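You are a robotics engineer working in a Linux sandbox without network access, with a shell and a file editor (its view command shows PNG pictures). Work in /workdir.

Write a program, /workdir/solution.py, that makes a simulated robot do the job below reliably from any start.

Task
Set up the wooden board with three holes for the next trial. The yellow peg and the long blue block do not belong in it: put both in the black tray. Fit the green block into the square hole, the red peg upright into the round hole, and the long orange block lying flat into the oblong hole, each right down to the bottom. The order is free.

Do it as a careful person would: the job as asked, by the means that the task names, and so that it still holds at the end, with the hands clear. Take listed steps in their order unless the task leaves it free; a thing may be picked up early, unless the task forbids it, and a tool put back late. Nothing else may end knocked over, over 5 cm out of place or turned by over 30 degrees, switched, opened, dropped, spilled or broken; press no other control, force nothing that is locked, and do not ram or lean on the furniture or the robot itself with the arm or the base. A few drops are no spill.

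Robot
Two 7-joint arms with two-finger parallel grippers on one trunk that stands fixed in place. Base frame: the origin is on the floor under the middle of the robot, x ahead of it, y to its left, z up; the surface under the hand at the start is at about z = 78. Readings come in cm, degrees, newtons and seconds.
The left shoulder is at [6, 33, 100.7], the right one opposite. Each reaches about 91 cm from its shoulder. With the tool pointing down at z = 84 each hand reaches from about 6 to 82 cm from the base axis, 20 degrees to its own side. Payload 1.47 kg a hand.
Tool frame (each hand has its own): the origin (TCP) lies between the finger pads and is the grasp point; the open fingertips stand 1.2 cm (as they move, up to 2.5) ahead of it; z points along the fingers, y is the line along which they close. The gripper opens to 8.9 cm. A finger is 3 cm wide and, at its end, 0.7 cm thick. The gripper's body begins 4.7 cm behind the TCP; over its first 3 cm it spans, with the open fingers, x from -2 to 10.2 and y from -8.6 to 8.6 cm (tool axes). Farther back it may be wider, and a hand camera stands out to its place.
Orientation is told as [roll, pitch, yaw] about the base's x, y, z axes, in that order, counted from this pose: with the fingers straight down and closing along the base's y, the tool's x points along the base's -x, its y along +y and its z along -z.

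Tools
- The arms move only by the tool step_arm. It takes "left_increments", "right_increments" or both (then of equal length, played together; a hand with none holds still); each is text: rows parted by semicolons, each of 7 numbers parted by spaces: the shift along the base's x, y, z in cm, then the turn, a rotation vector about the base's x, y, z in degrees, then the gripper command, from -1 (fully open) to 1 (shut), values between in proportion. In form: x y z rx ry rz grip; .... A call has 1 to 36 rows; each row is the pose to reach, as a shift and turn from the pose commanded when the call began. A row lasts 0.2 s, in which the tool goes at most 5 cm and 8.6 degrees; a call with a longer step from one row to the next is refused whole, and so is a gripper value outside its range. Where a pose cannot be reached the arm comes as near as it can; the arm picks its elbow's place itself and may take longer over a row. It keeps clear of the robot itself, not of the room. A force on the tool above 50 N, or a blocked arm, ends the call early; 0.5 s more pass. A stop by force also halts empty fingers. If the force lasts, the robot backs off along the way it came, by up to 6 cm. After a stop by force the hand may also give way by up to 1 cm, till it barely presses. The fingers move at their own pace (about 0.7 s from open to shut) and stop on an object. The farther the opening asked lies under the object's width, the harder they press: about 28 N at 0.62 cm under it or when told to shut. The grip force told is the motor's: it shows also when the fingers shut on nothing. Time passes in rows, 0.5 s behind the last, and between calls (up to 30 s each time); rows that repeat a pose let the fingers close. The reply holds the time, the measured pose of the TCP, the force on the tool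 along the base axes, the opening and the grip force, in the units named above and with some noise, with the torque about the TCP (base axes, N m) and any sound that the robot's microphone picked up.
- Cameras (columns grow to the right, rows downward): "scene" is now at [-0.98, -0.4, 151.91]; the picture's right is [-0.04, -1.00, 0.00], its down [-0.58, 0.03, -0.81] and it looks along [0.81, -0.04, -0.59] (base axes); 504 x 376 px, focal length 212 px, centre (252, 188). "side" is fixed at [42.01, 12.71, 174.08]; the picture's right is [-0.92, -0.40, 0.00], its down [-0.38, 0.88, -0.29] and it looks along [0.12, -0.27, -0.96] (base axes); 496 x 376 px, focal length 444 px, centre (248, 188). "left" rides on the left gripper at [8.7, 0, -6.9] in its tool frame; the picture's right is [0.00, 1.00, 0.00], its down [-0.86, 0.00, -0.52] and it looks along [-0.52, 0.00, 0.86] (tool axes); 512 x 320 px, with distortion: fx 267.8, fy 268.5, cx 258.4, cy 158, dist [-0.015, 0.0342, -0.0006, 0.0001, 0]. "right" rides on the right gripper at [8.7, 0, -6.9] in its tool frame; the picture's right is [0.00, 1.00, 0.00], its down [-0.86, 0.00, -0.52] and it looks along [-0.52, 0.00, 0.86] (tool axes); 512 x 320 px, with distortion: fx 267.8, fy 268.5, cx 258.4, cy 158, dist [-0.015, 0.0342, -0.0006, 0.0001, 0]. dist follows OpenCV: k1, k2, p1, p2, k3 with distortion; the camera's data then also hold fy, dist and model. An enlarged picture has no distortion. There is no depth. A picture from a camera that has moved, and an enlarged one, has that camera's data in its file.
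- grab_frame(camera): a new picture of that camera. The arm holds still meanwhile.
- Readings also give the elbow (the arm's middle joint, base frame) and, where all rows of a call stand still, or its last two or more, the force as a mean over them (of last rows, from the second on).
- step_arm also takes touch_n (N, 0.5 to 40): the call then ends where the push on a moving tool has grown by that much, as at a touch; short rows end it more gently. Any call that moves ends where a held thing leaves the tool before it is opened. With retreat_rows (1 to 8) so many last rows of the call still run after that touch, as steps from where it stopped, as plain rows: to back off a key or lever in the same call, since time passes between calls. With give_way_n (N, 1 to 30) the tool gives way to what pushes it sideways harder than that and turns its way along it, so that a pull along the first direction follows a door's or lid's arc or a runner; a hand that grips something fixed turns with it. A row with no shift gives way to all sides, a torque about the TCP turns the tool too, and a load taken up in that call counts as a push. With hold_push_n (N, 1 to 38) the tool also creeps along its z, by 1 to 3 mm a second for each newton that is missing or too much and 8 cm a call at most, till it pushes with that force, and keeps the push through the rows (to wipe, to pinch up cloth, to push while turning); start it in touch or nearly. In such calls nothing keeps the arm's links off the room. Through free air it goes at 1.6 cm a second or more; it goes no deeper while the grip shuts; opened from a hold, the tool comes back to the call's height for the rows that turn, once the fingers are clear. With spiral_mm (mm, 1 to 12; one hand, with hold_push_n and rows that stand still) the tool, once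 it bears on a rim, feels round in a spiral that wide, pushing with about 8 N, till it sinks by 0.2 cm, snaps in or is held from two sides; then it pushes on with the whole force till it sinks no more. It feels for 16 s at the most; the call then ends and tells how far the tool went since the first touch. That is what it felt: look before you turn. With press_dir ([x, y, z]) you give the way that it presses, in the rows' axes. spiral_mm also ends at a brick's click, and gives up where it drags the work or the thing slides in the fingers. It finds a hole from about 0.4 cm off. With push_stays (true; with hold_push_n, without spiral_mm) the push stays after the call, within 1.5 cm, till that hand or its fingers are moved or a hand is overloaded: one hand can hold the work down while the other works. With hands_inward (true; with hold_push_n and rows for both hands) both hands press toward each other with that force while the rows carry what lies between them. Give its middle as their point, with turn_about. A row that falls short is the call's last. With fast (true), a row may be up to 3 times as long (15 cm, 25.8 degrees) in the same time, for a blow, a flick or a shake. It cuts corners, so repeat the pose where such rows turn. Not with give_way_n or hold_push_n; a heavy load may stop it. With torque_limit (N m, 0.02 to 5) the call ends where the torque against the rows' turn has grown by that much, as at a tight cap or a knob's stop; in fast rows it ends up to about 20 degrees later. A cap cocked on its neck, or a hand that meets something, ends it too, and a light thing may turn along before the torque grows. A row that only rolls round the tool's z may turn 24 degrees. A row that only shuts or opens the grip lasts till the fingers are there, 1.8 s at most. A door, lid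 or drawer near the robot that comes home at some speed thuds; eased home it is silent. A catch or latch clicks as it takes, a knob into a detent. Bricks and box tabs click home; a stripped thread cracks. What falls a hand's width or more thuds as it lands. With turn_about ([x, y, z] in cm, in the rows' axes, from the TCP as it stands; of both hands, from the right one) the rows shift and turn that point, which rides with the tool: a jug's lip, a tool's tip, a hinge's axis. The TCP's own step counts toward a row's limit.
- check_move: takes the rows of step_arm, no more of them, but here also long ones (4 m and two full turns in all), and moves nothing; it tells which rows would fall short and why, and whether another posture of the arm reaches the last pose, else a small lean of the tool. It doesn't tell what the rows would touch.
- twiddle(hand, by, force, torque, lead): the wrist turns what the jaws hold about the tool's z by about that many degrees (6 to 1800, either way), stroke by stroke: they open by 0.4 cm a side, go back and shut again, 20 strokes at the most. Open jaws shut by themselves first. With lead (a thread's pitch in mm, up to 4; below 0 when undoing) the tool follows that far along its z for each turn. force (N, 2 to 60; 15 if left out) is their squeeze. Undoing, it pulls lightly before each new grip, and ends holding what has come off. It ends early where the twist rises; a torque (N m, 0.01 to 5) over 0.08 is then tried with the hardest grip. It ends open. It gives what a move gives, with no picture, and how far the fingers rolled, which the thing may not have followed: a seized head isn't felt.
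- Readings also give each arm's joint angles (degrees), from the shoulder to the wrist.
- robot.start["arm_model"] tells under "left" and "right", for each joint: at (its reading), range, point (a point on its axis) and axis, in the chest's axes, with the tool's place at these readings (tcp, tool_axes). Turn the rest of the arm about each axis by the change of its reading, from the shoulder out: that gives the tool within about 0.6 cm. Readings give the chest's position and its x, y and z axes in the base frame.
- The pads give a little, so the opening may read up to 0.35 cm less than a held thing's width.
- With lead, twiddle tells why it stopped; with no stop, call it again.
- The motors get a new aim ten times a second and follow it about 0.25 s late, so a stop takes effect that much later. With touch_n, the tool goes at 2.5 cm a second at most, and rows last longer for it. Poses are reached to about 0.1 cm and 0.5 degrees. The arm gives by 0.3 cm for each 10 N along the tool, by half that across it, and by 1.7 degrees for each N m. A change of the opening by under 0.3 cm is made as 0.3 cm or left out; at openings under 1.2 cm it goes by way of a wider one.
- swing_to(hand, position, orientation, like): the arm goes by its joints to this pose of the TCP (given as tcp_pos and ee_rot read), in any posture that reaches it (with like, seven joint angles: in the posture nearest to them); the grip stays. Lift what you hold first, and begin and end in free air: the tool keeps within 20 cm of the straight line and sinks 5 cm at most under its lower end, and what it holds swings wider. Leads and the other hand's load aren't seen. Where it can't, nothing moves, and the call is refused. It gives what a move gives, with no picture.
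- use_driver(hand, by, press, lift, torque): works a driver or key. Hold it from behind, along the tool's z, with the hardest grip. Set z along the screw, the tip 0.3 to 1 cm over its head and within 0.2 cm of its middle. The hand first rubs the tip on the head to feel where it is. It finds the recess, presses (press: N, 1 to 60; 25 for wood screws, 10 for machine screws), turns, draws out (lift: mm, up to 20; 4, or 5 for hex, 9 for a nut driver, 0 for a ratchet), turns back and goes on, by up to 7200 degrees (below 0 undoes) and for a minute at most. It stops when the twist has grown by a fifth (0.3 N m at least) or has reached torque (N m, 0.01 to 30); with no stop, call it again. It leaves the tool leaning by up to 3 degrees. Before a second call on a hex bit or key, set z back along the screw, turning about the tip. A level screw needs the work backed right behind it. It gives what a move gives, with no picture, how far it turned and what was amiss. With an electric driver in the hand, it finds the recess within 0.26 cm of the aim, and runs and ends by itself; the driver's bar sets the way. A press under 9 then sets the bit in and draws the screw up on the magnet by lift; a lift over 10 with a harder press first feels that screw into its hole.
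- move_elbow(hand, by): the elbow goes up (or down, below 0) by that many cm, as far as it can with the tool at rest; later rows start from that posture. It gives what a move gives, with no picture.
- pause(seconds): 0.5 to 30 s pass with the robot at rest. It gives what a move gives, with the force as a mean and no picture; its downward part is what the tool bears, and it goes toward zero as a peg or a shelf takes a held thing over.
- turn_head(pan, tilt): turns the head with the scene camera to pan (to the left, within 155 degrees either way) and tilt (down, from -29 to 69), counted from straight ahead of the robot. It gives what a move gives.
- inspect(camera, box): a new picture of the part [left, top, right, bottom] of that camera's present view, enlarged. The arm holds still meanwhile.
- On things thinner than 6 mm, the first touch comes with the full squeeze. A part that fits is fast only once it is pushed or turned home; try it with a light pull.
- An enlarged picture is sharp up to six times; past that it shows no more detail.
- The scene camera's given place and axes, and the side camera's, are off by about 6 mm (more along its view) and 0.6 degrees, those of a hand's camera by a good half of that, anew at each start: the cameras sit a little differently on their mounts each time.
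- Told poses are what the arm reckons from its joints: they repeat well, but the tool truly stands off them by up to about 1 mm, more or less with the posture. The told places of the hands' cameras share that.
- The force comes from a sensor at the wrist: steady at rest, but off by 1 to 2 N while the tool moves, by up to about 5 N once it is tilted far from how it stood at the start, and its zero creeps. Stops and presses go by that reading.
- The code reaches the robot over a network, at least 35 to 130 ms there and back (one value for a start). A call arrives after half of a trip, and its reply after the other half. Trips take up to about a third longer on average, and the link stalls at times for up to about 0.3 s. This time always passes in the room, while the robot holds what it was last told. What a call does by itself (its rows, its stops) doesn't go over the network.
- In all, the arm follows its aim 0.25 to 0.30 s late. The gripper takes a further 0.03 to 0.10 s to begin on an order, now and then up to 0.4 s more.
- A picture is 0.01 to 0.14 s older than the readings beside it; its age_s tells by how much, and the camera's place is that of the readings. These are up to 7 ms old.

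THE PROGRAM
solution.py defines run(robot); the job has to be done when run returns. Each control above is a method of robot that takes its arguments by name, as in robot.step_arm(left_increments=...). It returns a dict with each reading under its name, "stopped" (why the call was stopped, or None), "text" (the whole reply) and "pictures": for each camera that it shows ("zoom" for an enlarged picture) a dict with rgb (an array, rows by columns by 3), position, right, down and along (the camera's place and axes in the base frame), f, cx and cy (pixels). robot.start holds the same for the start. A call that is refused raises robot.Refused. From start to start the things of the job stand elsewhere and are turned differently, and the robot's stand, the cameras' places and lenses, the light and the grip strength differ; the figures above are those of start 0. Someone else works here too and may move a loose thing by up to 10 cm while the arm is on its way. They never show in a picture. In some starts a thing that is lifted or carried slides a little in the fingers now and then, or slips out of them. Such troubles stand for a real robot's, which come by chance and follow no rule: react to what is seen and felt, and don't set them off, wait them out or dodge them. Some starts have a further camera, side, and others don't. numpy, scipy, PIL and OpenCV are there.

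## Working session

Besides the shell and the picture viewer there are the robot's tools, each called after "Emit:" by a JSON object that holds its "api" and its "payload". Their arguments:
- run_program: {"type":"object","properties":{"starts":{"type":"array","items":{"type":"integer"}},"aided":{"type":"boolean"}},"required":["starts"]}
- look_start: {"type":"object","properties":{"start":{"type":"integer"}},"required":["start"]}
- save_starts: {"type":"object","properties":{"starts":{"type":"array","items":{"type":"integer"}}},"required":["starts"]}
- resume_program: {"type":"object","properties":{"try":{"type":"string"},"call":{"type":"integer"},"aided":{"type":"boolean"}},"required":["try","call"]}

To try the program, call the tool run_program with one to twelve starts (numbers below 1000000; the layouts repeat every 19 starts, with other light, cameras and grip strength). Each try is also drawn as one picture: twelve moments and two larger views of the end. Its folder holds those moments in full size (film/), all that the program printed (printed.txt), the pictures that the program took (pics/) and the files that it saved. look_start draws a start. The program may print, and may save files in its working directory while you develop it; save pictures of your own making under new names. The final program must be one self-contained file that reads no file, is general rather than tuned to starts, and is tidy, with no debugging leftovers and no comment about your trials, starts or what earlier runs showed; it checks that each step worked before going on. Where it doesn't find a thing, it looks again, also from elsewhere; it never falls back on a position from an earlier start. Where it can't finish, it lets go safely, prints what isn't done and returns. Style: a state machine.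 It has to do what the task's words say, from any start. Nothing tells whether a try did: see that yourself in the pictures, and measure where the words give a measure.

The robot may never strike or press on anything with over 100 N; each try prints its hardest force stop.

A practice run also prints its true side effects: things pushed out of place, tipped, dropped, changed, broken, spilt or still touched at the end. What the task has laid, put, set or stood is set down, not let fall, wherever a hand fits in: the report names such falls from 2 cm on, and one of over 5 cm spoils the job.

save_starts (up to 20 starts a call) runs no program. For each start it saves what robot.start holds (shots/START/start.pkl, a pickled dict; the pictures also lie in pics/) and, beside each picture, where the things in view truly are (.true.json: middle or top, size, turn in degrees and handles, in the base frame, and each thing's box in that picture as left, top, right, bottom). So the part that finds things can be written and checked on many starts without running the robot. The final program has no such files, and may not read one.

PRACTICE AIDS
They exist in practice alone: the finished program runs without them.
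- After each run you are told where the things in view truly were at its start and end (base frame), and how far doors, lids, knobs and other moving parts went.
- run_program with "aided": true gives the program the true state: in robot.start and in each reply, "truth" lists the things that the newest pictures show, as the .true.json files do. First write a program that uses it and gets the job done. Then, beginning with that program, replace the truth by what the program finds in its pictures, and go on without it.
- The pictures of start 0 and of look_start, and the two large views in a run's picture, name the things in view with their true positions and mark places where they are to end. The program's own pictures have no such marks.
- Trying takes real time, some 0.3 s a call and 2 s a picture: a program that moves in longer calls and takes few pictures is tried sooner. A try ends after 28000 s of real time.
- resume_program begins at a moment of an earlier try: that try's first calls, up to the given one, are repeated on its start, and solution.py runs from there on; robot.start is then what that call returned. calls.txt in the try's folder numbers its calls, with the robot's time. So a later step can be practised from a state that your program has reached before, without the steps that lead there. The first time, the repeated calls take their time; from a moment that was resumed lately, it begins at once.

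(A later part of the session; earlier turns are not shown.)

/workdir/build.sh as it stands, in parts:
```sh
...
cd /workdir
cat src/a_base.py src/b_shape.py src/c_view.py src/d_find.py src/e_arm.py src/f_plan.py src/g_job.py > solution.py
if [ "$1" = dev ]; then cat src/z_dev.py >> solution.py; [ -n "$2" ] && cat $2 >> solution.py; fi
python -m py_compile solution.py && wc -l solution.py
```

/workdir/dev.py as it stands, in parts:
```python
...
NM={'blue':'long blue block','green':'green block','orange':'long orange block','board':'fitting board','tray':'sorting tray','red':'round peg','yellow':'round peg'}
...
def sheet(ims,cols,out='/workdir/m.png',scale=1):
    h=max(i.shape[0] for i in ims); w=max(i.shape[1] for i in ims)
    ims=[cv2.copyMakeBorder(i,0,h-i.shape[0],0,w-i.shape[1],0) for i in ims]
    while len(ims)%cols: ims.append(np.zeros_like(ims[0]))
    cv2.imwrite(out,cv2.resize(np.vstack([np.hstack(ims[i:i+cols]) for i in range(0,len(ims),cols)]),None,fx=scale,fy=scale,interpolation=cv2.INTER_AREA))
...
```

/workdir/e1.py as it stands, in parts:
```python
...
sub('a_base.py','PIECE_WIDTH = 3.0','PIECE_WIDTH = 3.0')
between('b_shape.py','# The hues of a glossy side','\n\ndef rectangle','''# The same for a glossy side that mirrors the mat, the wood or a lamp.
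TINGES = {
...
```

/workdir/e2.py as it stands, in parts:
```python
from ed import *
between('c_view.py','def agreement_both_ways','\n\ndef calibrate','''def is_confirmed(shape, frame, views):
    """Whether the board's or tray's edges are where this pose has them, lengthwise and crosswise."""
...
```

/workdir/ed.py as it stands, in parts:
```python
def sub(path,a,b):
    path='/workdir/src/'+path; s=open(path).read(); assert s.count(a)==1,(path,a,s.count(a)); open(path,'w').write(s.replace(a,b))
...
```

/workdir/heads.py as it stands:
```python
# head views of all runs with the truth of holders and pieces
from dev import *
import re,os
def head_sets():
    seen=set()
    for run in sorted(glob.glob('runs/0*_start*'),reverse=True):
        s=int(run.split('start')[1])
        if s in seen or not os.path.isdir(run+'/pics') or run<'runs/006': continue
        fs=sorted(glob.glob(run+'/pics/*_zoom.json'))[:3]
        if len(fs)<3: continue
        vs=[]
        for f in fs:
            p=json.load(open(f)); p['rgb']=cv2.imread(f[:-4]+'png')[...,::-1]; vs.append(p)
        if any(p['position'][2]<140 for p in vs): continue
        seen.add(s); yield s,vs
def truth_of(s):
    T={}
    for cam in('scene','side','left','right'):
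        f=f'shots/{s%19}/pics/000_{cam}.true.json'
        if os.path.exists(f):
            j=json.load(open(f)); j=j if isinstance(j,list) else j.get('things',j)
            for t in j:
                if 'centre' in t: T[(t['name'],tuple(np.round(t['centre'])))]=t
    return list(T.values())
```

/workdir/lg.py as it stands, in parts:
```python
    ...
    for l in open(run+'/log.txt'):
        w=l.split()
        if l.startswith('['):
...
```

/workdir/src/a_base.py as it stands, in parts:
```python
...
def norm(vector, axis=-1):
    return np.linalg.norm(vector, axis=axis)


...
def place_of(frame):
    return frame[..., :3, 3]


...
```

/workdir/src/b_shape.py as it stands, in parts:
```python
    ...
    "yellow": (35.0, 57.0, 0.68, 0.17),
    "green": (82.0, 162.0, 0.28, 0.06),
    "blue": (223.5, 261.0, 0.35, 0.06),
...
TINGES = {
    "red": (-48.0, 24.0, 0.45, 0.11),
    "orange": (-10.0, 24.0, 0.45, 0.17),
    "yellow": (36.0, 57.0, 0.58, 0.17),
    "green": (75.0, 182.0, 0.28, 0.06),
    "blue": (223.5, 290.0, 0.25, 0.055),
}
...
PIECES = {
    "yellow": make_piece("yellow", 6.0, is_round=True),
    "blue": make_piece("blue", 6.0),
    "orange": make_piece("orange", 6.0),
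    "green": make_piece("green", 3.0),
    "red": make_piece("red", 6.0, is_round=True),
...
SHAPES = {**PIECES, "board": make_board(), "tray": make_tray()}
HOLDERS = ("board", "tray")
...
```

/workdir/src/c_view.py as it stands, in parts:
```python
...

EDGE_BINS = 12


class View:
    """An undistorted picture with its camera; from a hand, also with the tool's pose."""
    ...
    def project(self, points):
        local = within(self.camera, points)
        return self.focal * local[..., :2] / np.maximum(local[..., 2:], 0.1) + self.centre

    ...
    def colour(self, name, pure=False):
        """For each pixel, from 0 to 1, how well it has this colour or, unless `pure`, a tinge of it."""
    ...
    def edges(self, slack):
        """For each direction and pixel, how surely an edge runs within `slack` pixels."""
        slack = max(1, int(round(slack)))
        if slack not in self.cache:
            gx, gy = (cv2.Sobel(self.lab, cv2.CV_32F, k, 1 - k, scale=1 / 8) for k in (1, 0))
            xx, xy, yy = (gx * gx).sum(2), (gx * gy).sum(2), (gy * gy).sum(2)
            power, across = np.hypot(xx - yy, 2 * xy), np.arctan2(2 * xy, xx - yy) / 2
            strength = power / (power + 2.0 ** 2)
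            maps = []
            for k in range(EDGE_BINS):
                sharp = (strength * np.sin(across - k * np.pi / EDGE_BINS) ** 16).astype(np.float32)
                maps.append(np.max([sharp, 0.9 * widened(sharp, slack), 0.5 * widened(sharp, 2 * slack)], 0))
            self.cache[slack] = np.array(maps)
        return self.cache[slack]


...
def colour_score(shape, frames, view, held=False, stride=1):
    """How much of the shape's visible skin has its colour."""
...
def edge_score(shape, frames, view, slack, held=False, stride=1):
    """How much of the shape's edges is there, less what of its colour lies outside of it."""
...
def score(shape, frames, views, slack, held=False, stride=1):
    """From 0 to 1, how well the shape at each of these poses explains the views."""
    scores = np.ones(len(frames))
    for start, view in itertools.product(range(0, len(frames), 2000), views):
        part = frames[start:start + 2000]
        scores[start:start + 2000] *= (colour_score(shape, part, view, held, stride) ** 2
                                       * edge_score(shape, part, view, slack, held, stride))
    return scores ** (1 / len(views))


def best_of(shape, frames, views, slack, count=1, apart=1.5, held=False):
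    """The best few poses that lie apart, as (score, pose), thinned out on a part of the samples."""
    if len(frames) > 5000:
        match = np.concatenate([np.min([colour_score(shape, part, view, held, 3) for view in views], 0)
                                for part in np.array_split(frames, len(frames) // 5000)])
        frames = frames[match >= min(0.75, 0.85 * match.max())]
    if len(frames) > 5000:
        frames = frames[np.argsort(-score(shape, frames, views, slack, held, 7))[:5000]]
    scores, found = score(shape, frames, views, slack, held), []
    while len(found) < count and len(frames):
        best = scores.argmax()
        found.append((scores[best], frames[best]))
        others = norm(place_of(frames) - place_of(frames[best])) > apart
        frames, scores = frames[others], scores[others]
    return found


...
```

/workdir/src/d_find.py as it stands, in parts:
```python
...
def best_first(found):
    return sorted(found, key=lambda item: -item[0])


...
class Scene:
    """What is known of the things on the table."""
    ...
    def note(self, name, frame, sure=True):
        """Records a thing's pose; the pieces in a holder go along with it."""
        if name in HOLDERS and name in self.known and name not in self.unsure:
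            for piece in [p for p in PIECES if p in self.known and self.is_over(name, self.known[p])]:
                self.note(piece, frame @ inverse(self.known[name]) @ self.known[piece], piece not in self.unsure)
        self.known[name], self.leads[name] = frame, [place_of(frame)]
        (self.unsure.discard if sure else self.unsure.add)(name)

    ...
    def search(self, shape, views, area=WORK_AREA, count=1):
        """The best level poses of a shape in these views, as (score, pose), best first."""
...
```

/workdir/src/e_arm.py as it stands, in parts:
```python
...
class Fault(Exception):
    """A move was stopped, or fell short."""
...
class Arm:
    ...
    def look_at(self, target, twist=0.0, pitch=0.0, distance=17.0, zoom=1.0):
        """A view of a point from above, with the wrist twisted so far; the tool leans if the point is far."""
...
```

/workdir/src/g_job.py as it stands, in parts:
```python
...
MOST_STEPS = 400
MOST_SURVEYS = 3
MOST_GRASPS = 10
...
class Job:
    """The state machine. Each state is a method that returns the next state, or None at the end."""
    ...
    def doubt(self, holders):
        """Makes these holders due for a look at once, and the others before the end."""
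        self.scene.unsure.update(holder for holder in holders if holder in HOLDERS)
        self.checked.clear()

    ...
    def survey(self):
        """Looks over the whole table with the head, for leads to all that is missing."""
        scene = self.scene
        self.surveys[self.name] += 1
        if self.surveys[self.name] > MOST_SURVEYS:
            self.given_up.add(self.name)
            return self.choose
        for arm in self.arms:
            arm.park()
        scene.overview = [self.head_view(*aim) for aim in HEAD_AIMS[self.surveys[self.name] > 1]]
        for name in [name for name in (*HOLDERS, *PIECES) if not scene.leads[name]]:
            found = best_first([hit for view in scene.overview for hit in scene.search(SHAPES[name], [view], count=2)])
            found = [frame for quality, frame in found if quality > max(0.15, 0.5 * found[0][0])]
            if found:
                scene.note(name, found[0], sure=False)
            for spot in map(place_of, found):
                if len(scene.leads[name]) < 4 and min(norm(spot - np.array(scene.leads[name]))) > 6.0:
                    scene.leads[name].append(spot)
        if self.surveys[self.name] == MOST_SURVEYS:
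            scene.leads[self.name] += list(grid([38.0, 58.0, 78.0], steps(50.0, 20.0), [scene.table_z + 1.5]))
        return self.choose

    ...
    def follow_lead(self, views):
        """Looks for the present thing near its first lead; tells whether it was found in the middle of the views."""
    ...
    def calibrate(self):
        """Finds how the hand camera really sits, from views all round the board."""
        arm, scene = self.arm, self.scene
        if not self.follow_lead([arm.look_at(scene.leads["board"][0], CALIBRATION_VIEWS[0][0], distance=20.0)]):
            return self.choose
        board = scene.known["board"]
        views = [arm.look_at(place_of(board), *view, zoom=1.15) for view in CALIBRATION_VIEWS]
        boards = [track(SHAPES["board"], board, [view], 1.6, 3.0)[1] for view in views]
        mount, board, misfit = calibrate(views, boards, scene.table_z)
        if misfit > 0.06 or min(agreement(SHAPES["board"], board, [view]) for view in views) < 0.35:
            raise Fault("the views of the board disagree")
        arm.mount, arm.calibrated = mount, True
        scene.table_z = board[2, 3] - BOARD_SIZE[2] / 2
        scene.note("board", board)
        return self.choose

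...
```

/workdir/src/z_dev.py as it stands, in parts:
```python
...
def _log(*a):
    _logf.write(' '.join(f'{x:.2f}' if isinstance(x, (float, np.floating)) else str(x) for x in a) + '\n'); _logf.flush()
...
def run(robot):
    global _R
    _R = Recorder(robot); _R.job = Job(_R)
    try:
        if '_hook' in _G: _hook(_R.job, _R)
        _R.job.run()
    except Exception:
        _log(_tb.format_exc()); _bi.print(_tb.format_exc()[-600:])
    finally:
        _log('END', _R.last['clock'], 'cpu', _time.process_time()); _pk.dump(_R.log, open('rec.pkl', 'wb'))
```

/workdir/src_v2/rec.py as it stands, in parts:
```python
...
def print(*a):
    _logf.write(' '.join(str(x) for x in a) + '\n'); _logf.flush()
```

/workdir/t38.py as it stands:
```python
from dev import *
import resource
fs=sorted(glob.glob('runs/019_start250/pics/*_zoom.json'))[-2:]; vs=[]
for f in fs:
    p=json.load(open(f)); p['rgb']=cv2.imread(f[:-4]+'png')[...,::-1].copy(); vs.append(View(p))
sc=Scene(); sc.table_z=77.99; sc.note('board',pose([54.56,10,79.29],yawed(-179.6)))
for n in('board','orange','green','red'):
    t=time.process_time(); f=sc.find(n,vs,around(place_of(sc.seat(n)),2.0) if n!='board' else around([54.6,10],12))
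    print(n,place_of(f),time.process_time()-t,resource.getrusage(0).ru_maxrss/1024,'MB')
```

View /workdir/m.png

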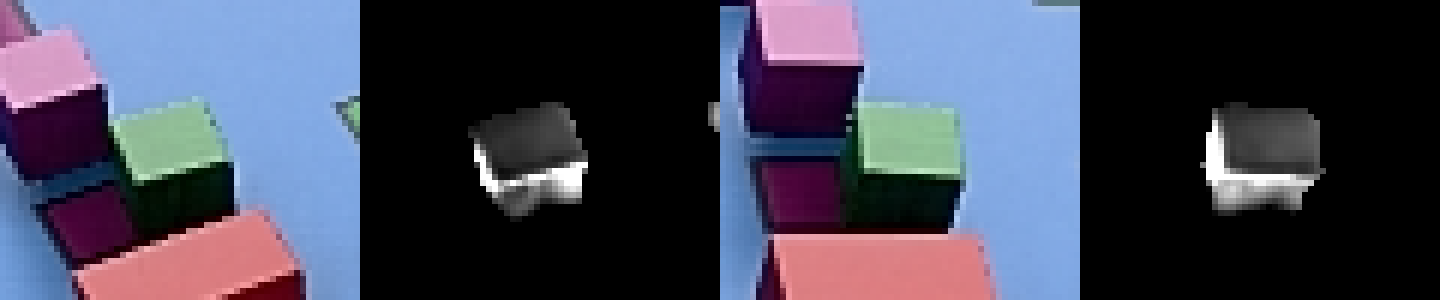

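```bash
cd /workdir && python - <<'E'
from ed import sub,between
sub('b_shape.py','"green": (82.0, 162.0, 0.28, 0.06)','"green": (82.0, 162.0, 0.18, 0.045)')
sub('b_shape.py','"green": (75.0, 182.0, 0.28, 0.06)','"green": (75.0, 182.0, 0.15, 0.045)')
sub('b_shape.py','"red": (-48.0, 24.0, 0.45, 0.11)','"red": (-48.0, 24.0, 0.35, 0.11)')
sub('b_shape.py','"orange": (-10.0, 24.0, 0.45, 0.17)','"orange": (-10.0, 24.0, 0.35, 0.17)')
sub('c_view.py','self.cache[slack] = np.array(maps)','self.cache[slack] = np.array(maps, np.float16)')
sub('c_view.py','''range(0, len(frames), 2000), views):
        part = frames[start:start + 2000]
        scores[start:start + 2000] *= (colour_score(shape, part, view, held, stride) ** 2
                                       * edge_score(shape, part, view, slack, held, stride))''','''range(0, len(frames), BATCH), views):
        part = frames[start:start + BATCH]
        scores[start:start + BATCH] *= (colour_score(shape, part, view, held, stride) ** 2
                                        * edge_score(shape, part, view, slack, held, stride))''')
sub('c_view.py','np.array_split(frames, len(frames) // 5000)','np.array_split(frames, len(frames) // (4 * BATCH))')
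sub('c_view.py','EDGE_BINS = 12\n','EDGE_BINS = 12\nBATCH = 400\n')
E
python t38.py
cat > t40.py <<'E'
from heads import *
import resource
ALL=sorted(head_sets(),key=lambda x:x[0])[int(sys.argv[1])::2]
for s,ps in ALL:
    vs=[View(p) for p in ps]; sc=Scene(); out=''; T=truth_of(s); t0=time.process_time()
    for name in (*HOLDERS,*PIECES):
        t=[np.array(x['centre']) for x in T if x['name']==NM[name]]
        if name in('red','yellow'): t=[c for c in t if (c[2]>81.4)==(name=='yellow')]
        found=best_first([h for v in vs for h in sc.search(SHAPES[name],[v],count=2)])
        if found: sc.note(name,found[0][1],False)
        if not t: continue
        c=t[0]
        good=[q for q,f in found if norm(place_of(f)-c)<4]; bad=[(q,f) for q,f in found if norm(place_of(f)-c)>=6]
        if not good or good[0]<.45 or (bad and bad[0][0]>.8*good[0]): out+=f' | {name} {np.array(good[:2])} false '+(f'{bad[0][0]:.2f} {place_of(bad[0][1])[:2].round()}' if bad else '-')
    if out: print(s,out,flush=True)
print('cpu',time.process_time()-t0,resource.getrusage(0).ru_maxrss/1024)
E
(timeout 560 python t40.py 0 > o1.txt &  timeout 560 python t40.py 1 > o2.txt; wait); cat o1.txt o2.txt
```

```text
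board [54.67 10.19 79.29] 3.089855787 177.46875 MB
orange [54.77  4.88 80.29] 1.4379617529999997 177.46875 MB
green [54.38 17.02 80.29] 0.13724210300000017 177.46875 MB
red [54.61 11.64 81.79] 0.8409449769999995 177.46875 MB
6  | red [0.56 0.56] false 0.45 [ 62. -38.]
8  | red [0.65 0.64] false 0.56 [ 51. -30.]
14  | board [0.6 0.6] false 0.52 [82. 50.]
26  | green [0.33 0.32] false 0.00 [50. 52.] | red [0.59 0.58] false 0.54 [ 64. -35.]
101  | red [0.62 0.61] false 0.50 [ 60. -35.]
103  | red [0.62 0.24] false 0.52 [ 49. -21.]
105  | board [0.6  0.58] false 0.49 [81. 39.] | blue [0.23 0.2 ] false 0.00 [69. 16.]
245  | red [0.58 0.54] false 0.51 [ 59. -39.]
3  | red [0.71 0.7 ] false 0.57 [ 64. -20.]
11  | board [0.55 0.53] false 0.46 [78. 43.]
15  | blue [0.37 0.26] false -
102  | green [0.31 0.26] false 0.00 [50. 53.] | red [0.6  0.59] false 0.49 [ 63. -35.]
108  | blue [0.42 0.41] false 0.00 [67. 21.]
```

```bash
cd /workdir && cat > t41.py <<'E'
from heads import *
ims=[]
for s,ps in head_sets():
    if s not in(105,15,108,26): continue
    name='green' if s==26 else 'blue'
    c=np.array([x for x in truth_of(s) if x['name']==NM[name]][0]['centre']); p=ps[1]; v=View(p)
    u=v.project(c).astype(int); sl=np.s_[u[1]-25:u[1]+25,u[0]-20:u[0]+20]
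    ims+=[cv2.resize(a,None,fx=5,fy=5,interpolation=0) for a in (p['rgb'][sl][...,::-1],(v.colour(name)[sl][...,None]*[255,255,255]).astype(np.uint8))]
    print(s,' '.join(str(x) for x in v.hsv[u[1]-12:u[1]+7:4,u[0]]))
sheet(ims,8)
E
python t41.py
```

```text
108 [232.09   0.28   0.42] [232.2    0.28   0.41] [240.02   0.83   0.17] [240.87   0.89   0.17] [242.69   0.93   0.15]
105 [264.4    0.16   0.38] [263.56   0.18   0.38] [258.44   0.21   0.36] [246.89   0.96   0.15] [248.78   0.94   0.14]
26 [211.16   0.54   0.74] [149.14   0.45   0.53] [126.     0.47   0.55] [125.82   0.45   0.54] [124.66   0.95   0.12]
15 [261.05   0.19   0.33] [246.51   0.76   0.14] [244.69   0.95   0.12] [246.76   0.96   0.11] [247.72   0.93   0.09]
```

View /workdir/m.png

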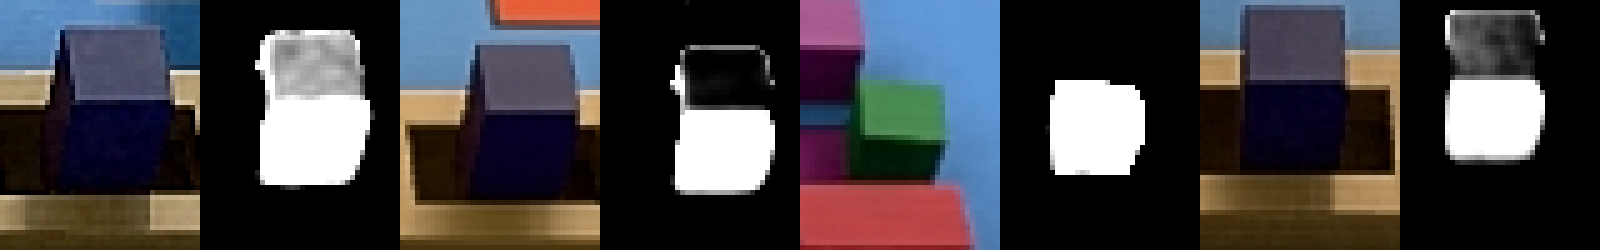

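```bash
cd /workdir && python - <<'E'
from ed import sub,between
sub('b_shape.py','"blue": (223.5, 290.0, 0.25, 0.055)','"blue": (223.5, 290.0, 0.2, 0.055)')
sub('g_job.py','quality > max(0.15, 0.5 * found[0][0])','quality > max(0.08, 0.5 * found[0][0])')
sub('g_job.py','MOST_SURVEYS = 3','MOST_SURVEYS = 4')
sub('g_job.py','if self.surveys[self.name] == MOST_SURVEYS:','if self.surveys[self.name] > 2:')
sub('g_job.py','''        arm, scene = self.arm, self.scene
        if not self.follow_lead([arm.look_at(''','''        arm, scene = self.arm, self.scene
        others = scene.leads["board"][1:]
        if not self.follow_lead([arm.look_at(''')
sub('g_job.py','''            raise Fault("the views of the board disagree")
''','''            scene.leads["board"] = others
            self.doubt(["board"])
            return self.choose
''')
sub('z_dev.py',"'cpu', _time.process_time()); _pk","'cpu', _time.process_time(), 'MB', __import__('resource').getrusage(0).ru_maxrss // 1024); _pk")
E
cat > hook_decoy.py <<'E'
def _hook(job, R):
    f = Job.survey
    def survey(self):
        r = f(self)
        if sum(self.surveys.values()) == 1:
            sc = self.scene; b = place_of(sc.known['board'])
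            P = lambda x, y: np.array([x, y, 79.5])
            s = [t for t in R.start['truth'] if 'tare' in t['name']][0]['centre']
            D = {'board': [P(s[0] + 27, s[1] + 4)], 'tray': [P(s[0] + 9, s[1] + 4), P(93, s[1] - 17)],
                 'red': [P(b[0] + 10, b[1] - 30), P(b[0] + 10, b[1] - 41), P(b[0] + 22, b[1] - 50)],
                 'orange': [P(b[0] + 12, b[1] - 44), P(b[0] + 24, b[1] - 50)],
                 'blue': [P(b[0] + 22, b[1] - 30)], 'yellow': [P(36, -20), P(s[0] + 27, s[1] + 4)],
                 'green': [P(b[0] + 38, b[1] - 39), P(90, s[1] - 17)]}
            for n, l in D.items(): sc.leads[n] = l + sc.leads[n]
            _log('    HOOK decoys')
        return r
    survey.__name__ = 'survey'
    Job.survey = survey
E
./build.sh dev hook_decoy.py; awk 'length>120' src/[a-g]_*.py
```

```text
1649 solution.py
```

Emit:
{"api": "run_program", "payload": {"starts": [225,220,271,292,247,233], "aided": true}}

```text
start 225: the program ran to its end; ended at 409 s after 241 calls; force stops 0; side effects: none; picture: runs/020_start225/film.png
truly, at the start (base frame, cm): round peg middle [50.0, 7.7, 81.8], turned 180.0 degrees; tray top [69.3, -1.8, 78.4], turned 51.0 degrees; long blue block middle [50.0, -4.4, 81.8], turned 180.0 degrees; green block middle [71.4, -43.9, 79.5], turned 117.0 degrees; square hole top [50.0, 7.7, 78.8], turned 180.0 degrees; round peg middle [71.7, 16.7, 81.0], turned 60.0 degrees; round hole top [50.0, 2.4, 78.8], turned 180.0 degrees; long orange block middle [57.9, -18.7, 79.5], turned -63.0 degrees; oblong hole top [50.0, -4.4, 78.8], turned 180.0 degrees; fitting board middle [50.0, 0.9, 79.3], turned 180.0 degrees; long red block middle [60.2, -29.5, 79.5], turned 180.0 degrees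; long red block middle [60.2, -39.5, 79.5], turned -179.0 degrees; purple block middle [70.2, -29.0, 79.5], turned 178.0 degrees; block scale tare button middle [49.9, 41.5, 79.9], slid to -0.0 (shut 0.0, open 0.2)
truly, at the end (base frame, cm): round peg middle [66.5, -4.0, 81.4], turned -174.0 degrees; tray top [69.3, -1.8, 78.4], turned 51.0 degrees; long blue block middle [70.9, 1.6, 81.4], turned 156.0 degrees; green block middle [50.0, 7.6, 80.3], turned 90.0 degrees; square hole top [50.0, 7.7, 78.8], turned 180.0 degrees; round peg middle [50.1, 2.4, 81.8], turned 60.0 degrees; round hole top [50.0, 2.4, 78.8], turned 180.0 degrees; long orange block middle [50.1, -4.4, 80.3], turned 2.0 degrees; oblong hole top [50.0, -4.4, 78.8], turned 180.0 degrees; scale power button middle [49.9, 52.5, 80.1], slid to -0.0 (shut 0.0, open 0.2); block scale tare button middle [49.9, 41.5, 79.9], slid to -0.0 (shut 0.0, open 0.2); block scale middle [58.5, 47.0, 78.9], turned -90.0 degrees; long red block middle [60.2, -39.5, 79.5], turned -179.0 degrees; orange block middle [70.0, -48.7, 79.5], turned -179.0 degrees
truly, parts that move: block scale tare button slides from 0 (shut) to 2 (open) mm: -0 at the start, -0 to -0 on the way, -0 at the end; scale power button slides from 0 (shut) to 2 (open) mm: -0 at the start, -0 to -0 on the way, -0 at the end; block box lid turns from 0 (shut) to 104 (open) degrees: -0 at the start, -0 to -0 on the way, -0 at the end; turntable platter turns from 0 (shut) to 360 (open) degrees: 0 at the start, 0 to 0 on the way, 0 at the end; timer start button slides from 0 (shut) to 3 (open) mm: -0 at the start, -0 to -0 on the way, -0 at the end; timer stop button slides from 0 (shut) to 3 (open) mm: -0 at the start, -0 to -0 on the way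, -0 at the end; timer reset button slides from 0 (shut) to 3 (open) mm: -0 at the start, -0 to -0 on the way, -0 at the end
All five pieces are in place.

start 220: the program ran to its end; ended at 419 s after 238 calls; force stops 0; side effects: none; picture: runs/020_start220/film.png
truly, at the start (base frame, cm): round peg middle [43.4, 11.8, 81.8], turned -180.0 degrees; tray top [61.0, 17.9, 78.4], turned 160.0 degrees; long blue block middle [43.4, -0.3, 81.8], turned -180.0 degrees; green block middle [64.3, -32.2, 79.5], turned -23.0 degrees; square hole top [43.4, 11.8, 78.8], turned -180.0 degrees; round peg middle [59.8, 29.1, 81.0], turned -58.0 degrees; round hole top [43.4, 6.5, 78.8], turned -180.0 degrees; long orange block middle [54.1, -10.8, 79.5], turned 136.0 degrees; oblong hole top [43.4, -0.3, 78.8], turned -180.0 degrees; fitting board middle [43.4, 5.0, 79.3], turned -180.0 degrees; sorting tray middle [61.0, 17.9, 79.6], turned 160.0 degrees; block scale tare button middle [49.9, 41.5, 79.9], slid to -0.0 (shut 0.0, open 0.2); long red block middle [53.6, -25.4, 79.5], turned -180.0 degrees; long red block middle [53.6, -35.4, 79.5], turned -179.0 degrees; purple block middle [63.6, -24.9, 79.5], turned 178.0 degrees; block scale middle [58.5, 47.0, 78.9], turned -90.0 degrees
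truly, at the end (base frame, cm): round peg middle [57.3, 18.2, 81.4], turned 176.0 degrees; tray top [61.0, 17.9, 78.4], turned 160.0 degrees; long blue block middle [64.1, 15.8, 81.4], turned 175.0 degrees; green block middle [43.4, 12.0, 80.3], turned 0.0 degrees; square hole top [43.4, 11.8, 78.8], turned 180.0 degrees; round peg middle [43.4, 6.5, 81.8], turned -59.0 degrees; round hole top [43.4, 6.5, 78.8], turned 180.0 degrees; long orange block middle [43.5, -0.3, 80.3], turned 179.0 degrees; oblong hole top [43.4, -0.3, 78.8], turned 180.0 degrees; scale power button middle [49.9, 52.5, 80.1], slid to -0.0 (shut 0.0, open 0.2); block scale tare button middle [49.9, 41.5, 79.9], slid to -0.0 (shut 0.0, open 0.2); block scale middle [58.5, 47.0, 78.9], turned -90.0 degrees; long red block middle [53.6, -35.4, 79.5], turned -179.0 degrees; orange block middle [63.4, -44.6, 79.5], turned -179.0 degrees
truly, parts that move: block scale tare button slides from 0 (shut) to 2 (open) mm: -0 at the start, -0 to -0 on the way, -0 at the end; scale power button slides from 0 (shut) to 2 (open) mm: -0 at the start, -0 to -0 on the way, -0 at the end; block box lid turns from 0 (shut) to 104 (open) degrees: -0 at the start, -0 to -0 on the way, -0 at the end; turntable platter turns from 0 (shut) to 360 (open) degrees: 0 at the start, 0 to 0 on the way, 0 at the end; timer start button slides from 0 (shut) to 3 (open) mm: -0 at the start, -0 to -0 on the way, -0 at the end; timer stop button slides from 0 (shut) to 3 (open) mm: -0 at the start, -0 to -0 on the way, -0 at the end; timer reset button slides from 0 (shut) to 3 (open) mm: -0 at the start, -0 to -0 on the way, -0 at the end
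All five pieces are in place.

start 271: the program ran to its end; ended at 12 s after 8 calls; force stops 0; side effects: none; picture: runs/020_start271/film.png
truly, at the start (base frame, cm): round peg middle [50.0, 11.6, 81.8], turned -180.0 degrees; tray top [66.8, 12.2, 78.4], turned -10.0 degrees; long blue block middle [50.0, -0.5, 81.8], turned -180.0 degrees; green block middle [78.0, -33.9, 79.5], turned 137.0 degrees; square hole top [50.0, 11.6, 78.8], turned -180.0 degrees; round peg middle [69.7, 25.7, 81.0], turned 158.0 degrees; round hole top [50.0, 6.3, 78.8], turned -180.0 degrees; long orange block middle [58.8, -18.2, 79.5], turned -106.0 degrees; oblong hole top [50.0, -0.5, 78.8], turned -180.0 degrees; fitting board middle [50.0, 4.8, 79.3], turned -180.0 degrees; long red block middle [60.2, -25.6, 79.5], turned -180.0 degrees; long red block middle [60.2, -35.6, 79.5], turned -179.0 degrees; purple block middle [70.2, -25.1, 79.5], turned 178.0 degrees; sorting tray middle [66.8, 12.2, 79.6], turned -10.0 degrees
truly, at the end (base frame, cm): round peg middle [50.0, 11.6, 81.8], turned -180.0 degrees; tray top [66.8, 12.2, 78.4], turned -10.0 degrees; long blue block middle [50.0, -0.5, 81.8], turned -180.0 degrees; green block middle [78.0, -33.9, 79.5], turned 137.0 degrees; square hole top [50.0, 11.6, 78.8], turned -180.0 degrees; round peg middle [69.7, 25.7, 81.0], turned 158.0 degrees; round hole top [50.0, 6.3, 78.8], turned -180.0 degrees; long orange block middle [58.8, -18.2, 79.5], turned -106.0 degrees; oblong hole top [50.0, -0.5, 78.8], turned -180.0 degrees; scale power button middle [49.9, 57.5, 80.1], slid to -0.0 (shut 0.0, open 0.2); block scale tare button middle [49.9, 46.5, 79.9], slid to -0.0 (shut 0.0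, open 0.2); block scale middle [58.5, 52.0, 78.9], turned -90.0 degrees; long red block middle [60.2, -35.6, 79.5], turned -179.0 degrees
truly, parts that move: scale power button slides from 0 (shut) to 2 (open) mm: -0 at the start, -0 to -0 on the way, -0 at the end; block scale tare button slides from 0 (shut) to 2 (open) mm: -0 at the start, -0 to -0 on the way, -0 at the end
Traceback (most recent call last):
  File "solution.py", line 1627, in run
    _R.job.run()
    ~~~~~~~~~~^^
  File "solution.py", line 1218, in run
    state = state()
  File "solution.py", line 1639, in survey
    s = [t for t in R.start['truth'] if 'tare' in t['name']][0]['centre']
        ~~~~~~~~~~~~~~~~~~~~~~~~~~~~~~~~~~~~~~~~~~~~~~~~~~~~^^^
IndexError: list index out of range

start 292: the program ran to its end; ended at 431 s after 268 calls; force stops 0; side effects: orange block was pushed out of place; picture: runs/020_start292/film.png
truly, at the start (base frame, cm): round peg middle [53.6, 11.8, 81.8], turned 180.0 degrees; tray top [68.2, -4.6, 78.4], turned -105.0 degrees; long blue block middle [53.6, -0.3, 81.8], turned 180.0 degrees; green block middle [69.1, -27.1, 79.5], turned -6.0 degrees; square hole top [53.6, 11.8, 78.8], turned 180.0 degrees; round peg middle [73.1, 17.4, 81.0], turned -128.0 degrees; round hole top [53.6, 6.5, 78.8], turned 180.0 degrees; long orange block middle [55.2, -23.1, 79.5], turned 164.0 degrees; oblong hole top [53.6, -0.3, 78.8], turned 180.0 degrees; fitting board middle [53.6, 5.0, 79.3], turned 180.0 degrees; long red block middle [63.8, -25.4, 79.5], turned 180.0 degrees; block scale tare button middle [49.9, 41.5, 79.9], slid to -0.0 (shut 0.0, open 0.2); long red block middle [63.8, -35.4, 79.5], turned -179.0 degrees; sorting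 tray middle [68.2, -4.6, 79.6], turned -105.0 degrees; purple block middle [73.8, -24.9, 79.5], turned 178.0 degrees; block scale middle [58.5, 47.0, 78.9], turned -90.0 degrees
truly, at the end (base frame, cm): round peg middle [68.3, -0.8, 81.4], turned 179.0 degrees; tray top [68.2, -4.6, 78.4], turned -105.0 degrees; long blue block middle [66.4, -7.7, 81.4], turned 180.0 degrees; green block middle [53.6, 11.9, 80.3], turned -1.0 degrees; square hole top [53.6, 11.8, 78.8], turned 180.0 degrees; round peg middle [53.6, 6.4, 81.8], turned -129.0 degrees; round hole top [53.6, 6.5, 78.8], turned 180.0 degrees; long orange block middle [53.6, -0.5, 80.3], turned 179.0 degrees; oblong hole top [53.6, -0.3, 78.8], turned 180.0 degrees; scale power button middle [49.9, 52.5, 80.1], slid to -0.0 (shut 0.0, open 0.2); block scale tare button middle [49.9, 41.5, 79.9], slid to -0.0 (shut 0.0, open 0.2); block scale middle [58.5, 47.0, 78.9], turned -90.0 degrees
truly, parts that move: block scale tare button slides from 0 (shut) to 2 (open) mm: -0 at the start, -0 to -0 on the way, -0 at the end; scale power button slides from 0 (shut) to 2 (open) mm: -0 at the start, -0 to -0 on the way, -0 at the end; block box lid turns from 0 (shut) to 104 (open) degrees: -0 at the start, -0 to -0 on the way, -0 at the end; turntable platter turns from 0 (shut) to 360 (open) degrees: 0 at the start, 0 to 0 on the way, 0 at the end; timer start button slides from 0 (shut) to 3 (open) mm: -0 at the start, -0 to -0 on the way, -0 at the end; timer stop button slides from 0 (shut) to 3 (open) mm: -0 at the start, -0 to -0 on the way, -0 at the end; timer reset button slides from 0 (shut) to 3 (open) mm: -0 at the start, -0 to -0 on the way, -0 at the end
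All five pieces are in place.

start 247: the program ran to its end; ended at 427 s after 272 calls; force stops 0; side effects: none; picture: runs/020_start247/film.png
truly, at the start (base frame, cm): round peg middle [53.4, 6.8, 81.8], turned 180.0 degrees; tray top [68.2, -5.1, 78.4], turned -172.0 degrees; long blue block middle [53.4, -5.3, 81.8], turned 180.0 degrees; green block middle [76.7, -41.3, 79.5], turned -46.0 degrees; square hole top [53.4, 6.8, 78.8], turned 180.0 degrees; round peg middle [66.4, 11.6, 81.0], turned 139.0 degrees; round hole top [53.4, 1.5, 78.8], turned 180.0 degrees; long orange block middle [58.1, -18.5, 79.5], turned -21.0 degrees; oblong hole top [53.4, -5.3, 78.8], turned 180.0 degrees; fitting board middle [53.4, 0.0, 79.3], turned 180.0 degrees; block scale tare button middle [49.9, 36.5, 79.9], slid to -0.0 (shut 0.0, open 0.2); long red block middle [63.6, -30.4, 79.5], turned 180.0 degrees; sorting tray middle [68.2, -5.1, 79.6], turned -172.0 degrees; block scale middle [58.5, 42.0, 78.9], turned -90.0 degrees; long red block middle [63.6, -40.4, 79.5], turned -179.0 degrees; scale power button middle [49.9, 47.5, 80.1], slid to -0.0 (shut 0.0, open 0.2)
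truly, at the end (base frame, cm): round peg middle [64.6, -4.7, 81.4], turned 172.0 degrees; tray top [68.2, -5.1, 78.4], turned -172.0 degrees; long blue block middle [72.1, -5.6, 81.4], turned -172.0 degrees; green block middle [53.4, 6.9, 80.3], turned -91.0 degrees; square hole top [53.4, 6.8, 78.8], turned 180.0 degrees; round peg middle [53.4, 1.4, 81.8], turned 139.0 degrees; round hole top [53.4, 1.5, 78.8], turned 180.0 degrees; long orange block middle [53.4, -5.4, 80.3], turned 0.0 degrees; oblong hole top [53.4, -5.3, 78.8], turned 180.0 degrees; scale power button middle [49.9, 47.5, 80.1], slid to -0.0 (shut 0.0, open 0.2); block scale tare button middle [49.9, 36.5, 79.9], slid to -0.0 (shut 0.0, open 0.2); block scale middle [58.5, 42.0, 78.9], turned -90.0 degrees; long red block middle [63.6, -40.4, 79.5], turned -179.0 degrees
truly, parts that move: block scale tare button slides from 0 (shut) to 2 (open) mm: -0 at the start, -0 to -0 on the way, -0 at the end; scale power button slides from 0 (shut) to 2 (open) mm: -0 at the start, -0 to -0 on the way, -0 at the end; block box lid turns from 0 (shut) to 104 (open) degrees: -0 at the start, -0 to -0 on the way, -0 at the end; turntable platter turns from 0 (shut) to 360 (open) degrees: 0 at the start, 0 to 0 on the way, 0 at the end; timer start button slides from 0 (shut) to 3 (open) mm: -0 at the start, -0 to -0 on the way, -0 at the end; timer stop button slides from 0 (shut) to 3 (open) mm: -0 at the start, -0 to -0 on the way, -0 at the end; timer reset button slides from 0 (shut) to 3 (open) mm: -0 at the start, -0 to -0 on the way, -0 at the end
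All five pieces are in place.

start 233: the program ran to its end; ended at 12 s after 8 calls; force stops 0; side effects: none; picture: runs/020_start233/film.png
truly, at the start (base frame, cm): round peg middle [50.0, 11.6, 81.8], turned 180.0 degrees; tray top [66.8, 12.2, 78.4], turned -10.0 degrees; long blue block middle [50.0, -0.5, 81.8], turned 180.0 degrees; green block middle [78.0, -33.9, 79.5], turned 137.0 degrees; square hole top [50.0, 11.6, 78.8], turned 180.0 degrees; round peg middle [69.7, 25.7, 81.0], turned 158.0 degrees; round hole top [50.0, 6.3, 78.8], turned 180.0 degrees; long orange block middle [58.8, -18.2, 79.5], turned -106.0 degrees; oblong hole top [50.0, -0.5, 78.8], turned 180.0 degrees; long red block middle [60.2, -25.6, 79.5], turned 180.0 degrees; fitting board middle [50.0, 4.8, 79.3], turned 180.0 degrees; long red block middle [60.2, -35.6, 79.5], turned -179.0 degrees; purple block middle [70.2, -25.1, 79.5], turned 178.0 degrees; sorting tray middle [66.8, 12.2, 79.6], turned -10.0 degrees
truly, at the end (base frame, cm): round peg middle [50.0, 11.6, 81.8], turned 180.0 degrees; tray top [66.8, 12.2, 78.4], turned -10.0 degrees; long blue block middle [50.0, -0.5, 81.8], turned 180.0 degrees; green block middle [78.0, -33.9, 79.5], turned 137.0 degrees; square hole top [50.0, 11.6, 78.8], turned 180.0 degrees; round peg middle [69.7, 25.7, 81.0], turned 158.0 degrees; round hole top [50.0, 6.3, 78.8], turned 180.0 degrees; long orange block middle [58.8, -18.2, 79.5], turned -106.0 degrees; oblong hole top [50.0, -0.5, 78.8], turned 180.0 degrees; scale power button middle [49.9, 57.5, 80.1], slid to -0.0 (shut 0.0, open 0.2); block scale tare button middle [49.9, 46.5, 79.9], slid to -0.0 (shut 0.0, open 0.2);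 block scale middle [58.5, 52.0, 78.9], turned -90.0 degrees; long red block middle [60.2, -35.6, 79.5], turned -179.0 degrees
truly, parts that move: block scale tare button slides from 0 (shut) to 2 (open) mm: -0 at the start, -0 to -0 on the way, -0 at the end; scale power button slides from 0 (shut) to 2 (open) mm: -0 at the start, -0 to -0 on the way, -0 at the end
Traceback (most recent call last):
  File "solution.py", line 1627, in run
    _R.job.run()
    ~~~~~~~~~~^^
  File "solution.py", line 1218, in run
    state = state()
  File "solution.py", line 1639, in survey
    s = [t for t in R.start['truth'] if 'tare' in t['name']][0]['centre']
        ~~~~~~~~~~~~~~~~~~~~~~~~~~~~~~~~~~~~~~~~~~~~~~~~~~~~^^^
IndexError: list index out of range
```

```bash
cd /workdir && ls runs | tail -6 | tr '\n' ' '; python lg.py "$(ls runs | tail -1 | cut -c1-3)*"; grep -h END runs/$(ls runs | tail -1 | cut -c1-3)*/log.txt
```

```text
020_start220 020_start225 020_start233 020_start247 020_start271 020_start292 020_start220 <<decoys>> **board=None **tray=None **tray=None |Yl y.62 p0/2.8 t.56 s0.04 |Bl b.88 p0/2.8 s0.03 |Or **orange=None |Or **orange=None |Or o.89 p0/2.2 s0.49 |Gr **green=None |Gl **green=None |Gr g.87 p0/2.2 s0.65 |Rr **red=None |Rr **red=None |Rr **red=None |Rl r.75 p0/2.8 s0.09 END 419
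020_start225 <<decoys>> **board=None **tray=None **tray=None |Yl y.67 p8/2.8 h.46 s0.03 |Bl b.84 p8/2.8 slid(0.0,0.4,1) s0.01 |Or **orange=None |Or **orange=None |Or o.67 p0/2.2 s0.41 |Gr **green=None |Gl **green=None |Gr g.86 p0/2.2 slid(-0.0,0.4,1) s0.15 |Rr **red=None |Rr **red=None |Rr **red=None |Rl r.73 p0/2.8 s0.00 END 409
END 418.70 cpu 101.78 MB 339
END 408.90 cpu 94.97 MB 333
END 11.50 cpu 35.18 MB 317
END 426.80 cpu 104.06 MB 323
END 11.60 cpu 23.64 MB 311
END 431.40 cpu 101.48 MB 318Traceback (most recent call last):
  File "/workdir/lg.py", line 12, in <module>
    elif w[0]=='find':
         ~^^^
IndexError: list index out of range
```

```bash
cd /workdir && sed -i "s/    w=l.split()$/    w=l.split() or ['']/" lg.py && python lg.py '020*292' '020*247'; awk '/locate orange/{f=1} f' runs/020_start292/log.txt | head -34 | cut -c1-200
```

```text
020_start247 <<decoys>> **board=None **tray=None **tray=None |Yl y.69 p8/2.8 s0.00 |Br b.77 p8/2.8 s-0.20 |Or o.35 |Or **orange=None |Or o.34 |Or o.35 p0/2.2 t.29 **give_way moved |Or **orange=None **SURVEY@#145 |Or o.66 p0/1.8*END s0.71 |Gr **green=None |Gl **green=None |Gr g.71 p16/2.6 s0.79 |Rr **red=None |Rr **red=None |Rr **red=None |Rl r.71 p0/2.8 s1.80 s0.12 END 427
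020_start292 <<decoys>> **board=None **tray=None **tray=None |Yl y.81 p8/2.8 s-0.02 |Br b.78 p0/2.8 s-0.02 |Or o.33 |Or o.34 p0/2.2 t.51 slid(0.1,1.2,33) s0.29 |Or **orange=None **SURVEY@#145 |Or o.89 p0/2.2 s0.53 |Gr **green=None |Gl **green=None |Gr g.85 p0/2.2 s0.53 |Rr **red=None |Rr **red=None |Rr **red=None |Rl r.70 p8/2.8 s-0.03 END 431
[182s #110 p32] locate orange right 
    search_tilted [0.31, 0.31, 0.35, 0.28, 0.46, 0.22]
    find orange 0.33 [ 72.07 -44.74  79.52] yaw 90.8 zz 0.00 | err [ 16.87 -21.64   0.02] dyaw 16.8 tilt 0
    done ['blue', 'yellow']
[192s #116 p34] locate orange right 
    search_tilted [0.28, 0.21, 0.36, 0.24, 0.37, 0.21]
    find orange 0.34 [ 72.08 -44.71  79.52] yaw 91.3 zz 0.00 | err [ 16.88 -21.61   0.02] dyaw 17.3 tilt 0
    done ['blue', 'yellow']
[200s #122 p36] grasp orange right 
    plan_grasp 2.98 board pitch 0 twist 11 stretch 59.8 grip [ 0.   -0.    2.19] W3
    track 0.51 shift [0.01 0.02 0.  ] [ 72.09 -44.69  79.52] yaw 135.5 zz 0.00 | err [ 16.89 -21.59   0.02] dyaw -28.5 tilt 0
[213s #130 p37] carry orange right board
    hover board at [53.68 -0.28 86.22] goal [53.7  -0.34 82.51] pitch -0 twist 55 stretch 50.6 w 3.00
[219s #131 p37] align orange right 
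    find_held 0.72 slid [0.07 0.08 1.23] [-0.   32.7   0.13] [53.76 -0.22 82.8 ] yaw -90.2 zz 0.54 | err [-1.44 22.88  3.3 ] dyaw 15.8 tilt 0
    is_confirmed True wood 0.96 [53.75  4.99 79.32] yaw 179.8 zz 1.00 | err [ 0.15 -0.01  0.02] dyaw -0.2 tilt 0
    hover table at [ 43.94 -10.27  87.4 ] goal [ 43.91 -10.21  82.44] pitch -33 twist 59 stretch 45.6 w 3.00
[222s #133 p38] align orange right 
    find_held 0.74 slid [-0.06  0.02  0.07] [ 0.03 -0.84  0.11] [ 44.05 -12.14  84.45] yaw 89.5 zz -0.01 | err [-11.15  10.96   4.95] dyaw 15.5 tilt 0
[224s #135 p39] lower orange right table
    stop#136 stopped in row 20 (right hand): the force on the t [43.91, -10.15, 82.78] [-0.4, 0.0, 0.7]
    shortfall 0.29 xy [0.02 0.02]
[228s #136 p39] release orange right 
[232s #139 p39] locate orange right 
    search_tilted [0.32, 0.3, 0.3, 0.37, 0.31, 0.28]
    find orange None
    done ['blue', 'yellow']
[238s #145 p41] survey orange right 
    lead yellow [68.39 -0.82 81.42] yaw 0.0 zz 1.00 | err [ 0.09 -0.02  0.02] dyaw 1.0 tilt 0 []
    lead blue [66.47 -7.77 81.42] yaw -2.3 zz 1.00 | err [ 0.07 -0.07  0.02] dyaw -2.3 tilt 0 []
    lead orange [ 55.82 -23.44  79.52] yaw 163.4 zz 0.00 | err [ 0.62 -0.34  0.02] dyaw -0.6 tilt 0 []
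    lead green [ 69.87 -27.55  79.5 ] yaw -5.9 zz 1.00 | err [ 0.77 -0.45  0.  ] dyaw 0.1 tilt 0 [array([90., 24., 80.]), array([ 70., -28.,  80.])]
    lead red [75.99 17.65 79.5 ] yaw 100.2 zz 0.00 | err [ 2.89  0.25 -1.5 ] dyaw -41.8 tilt 0 [array([ 64., -36.,  80.]), array([ 76., -45.,  80.]), array([76., 18., 80.])]
    lead board [53.75  4.99 79.32] yaw 179.8 zz 1.00 []
```

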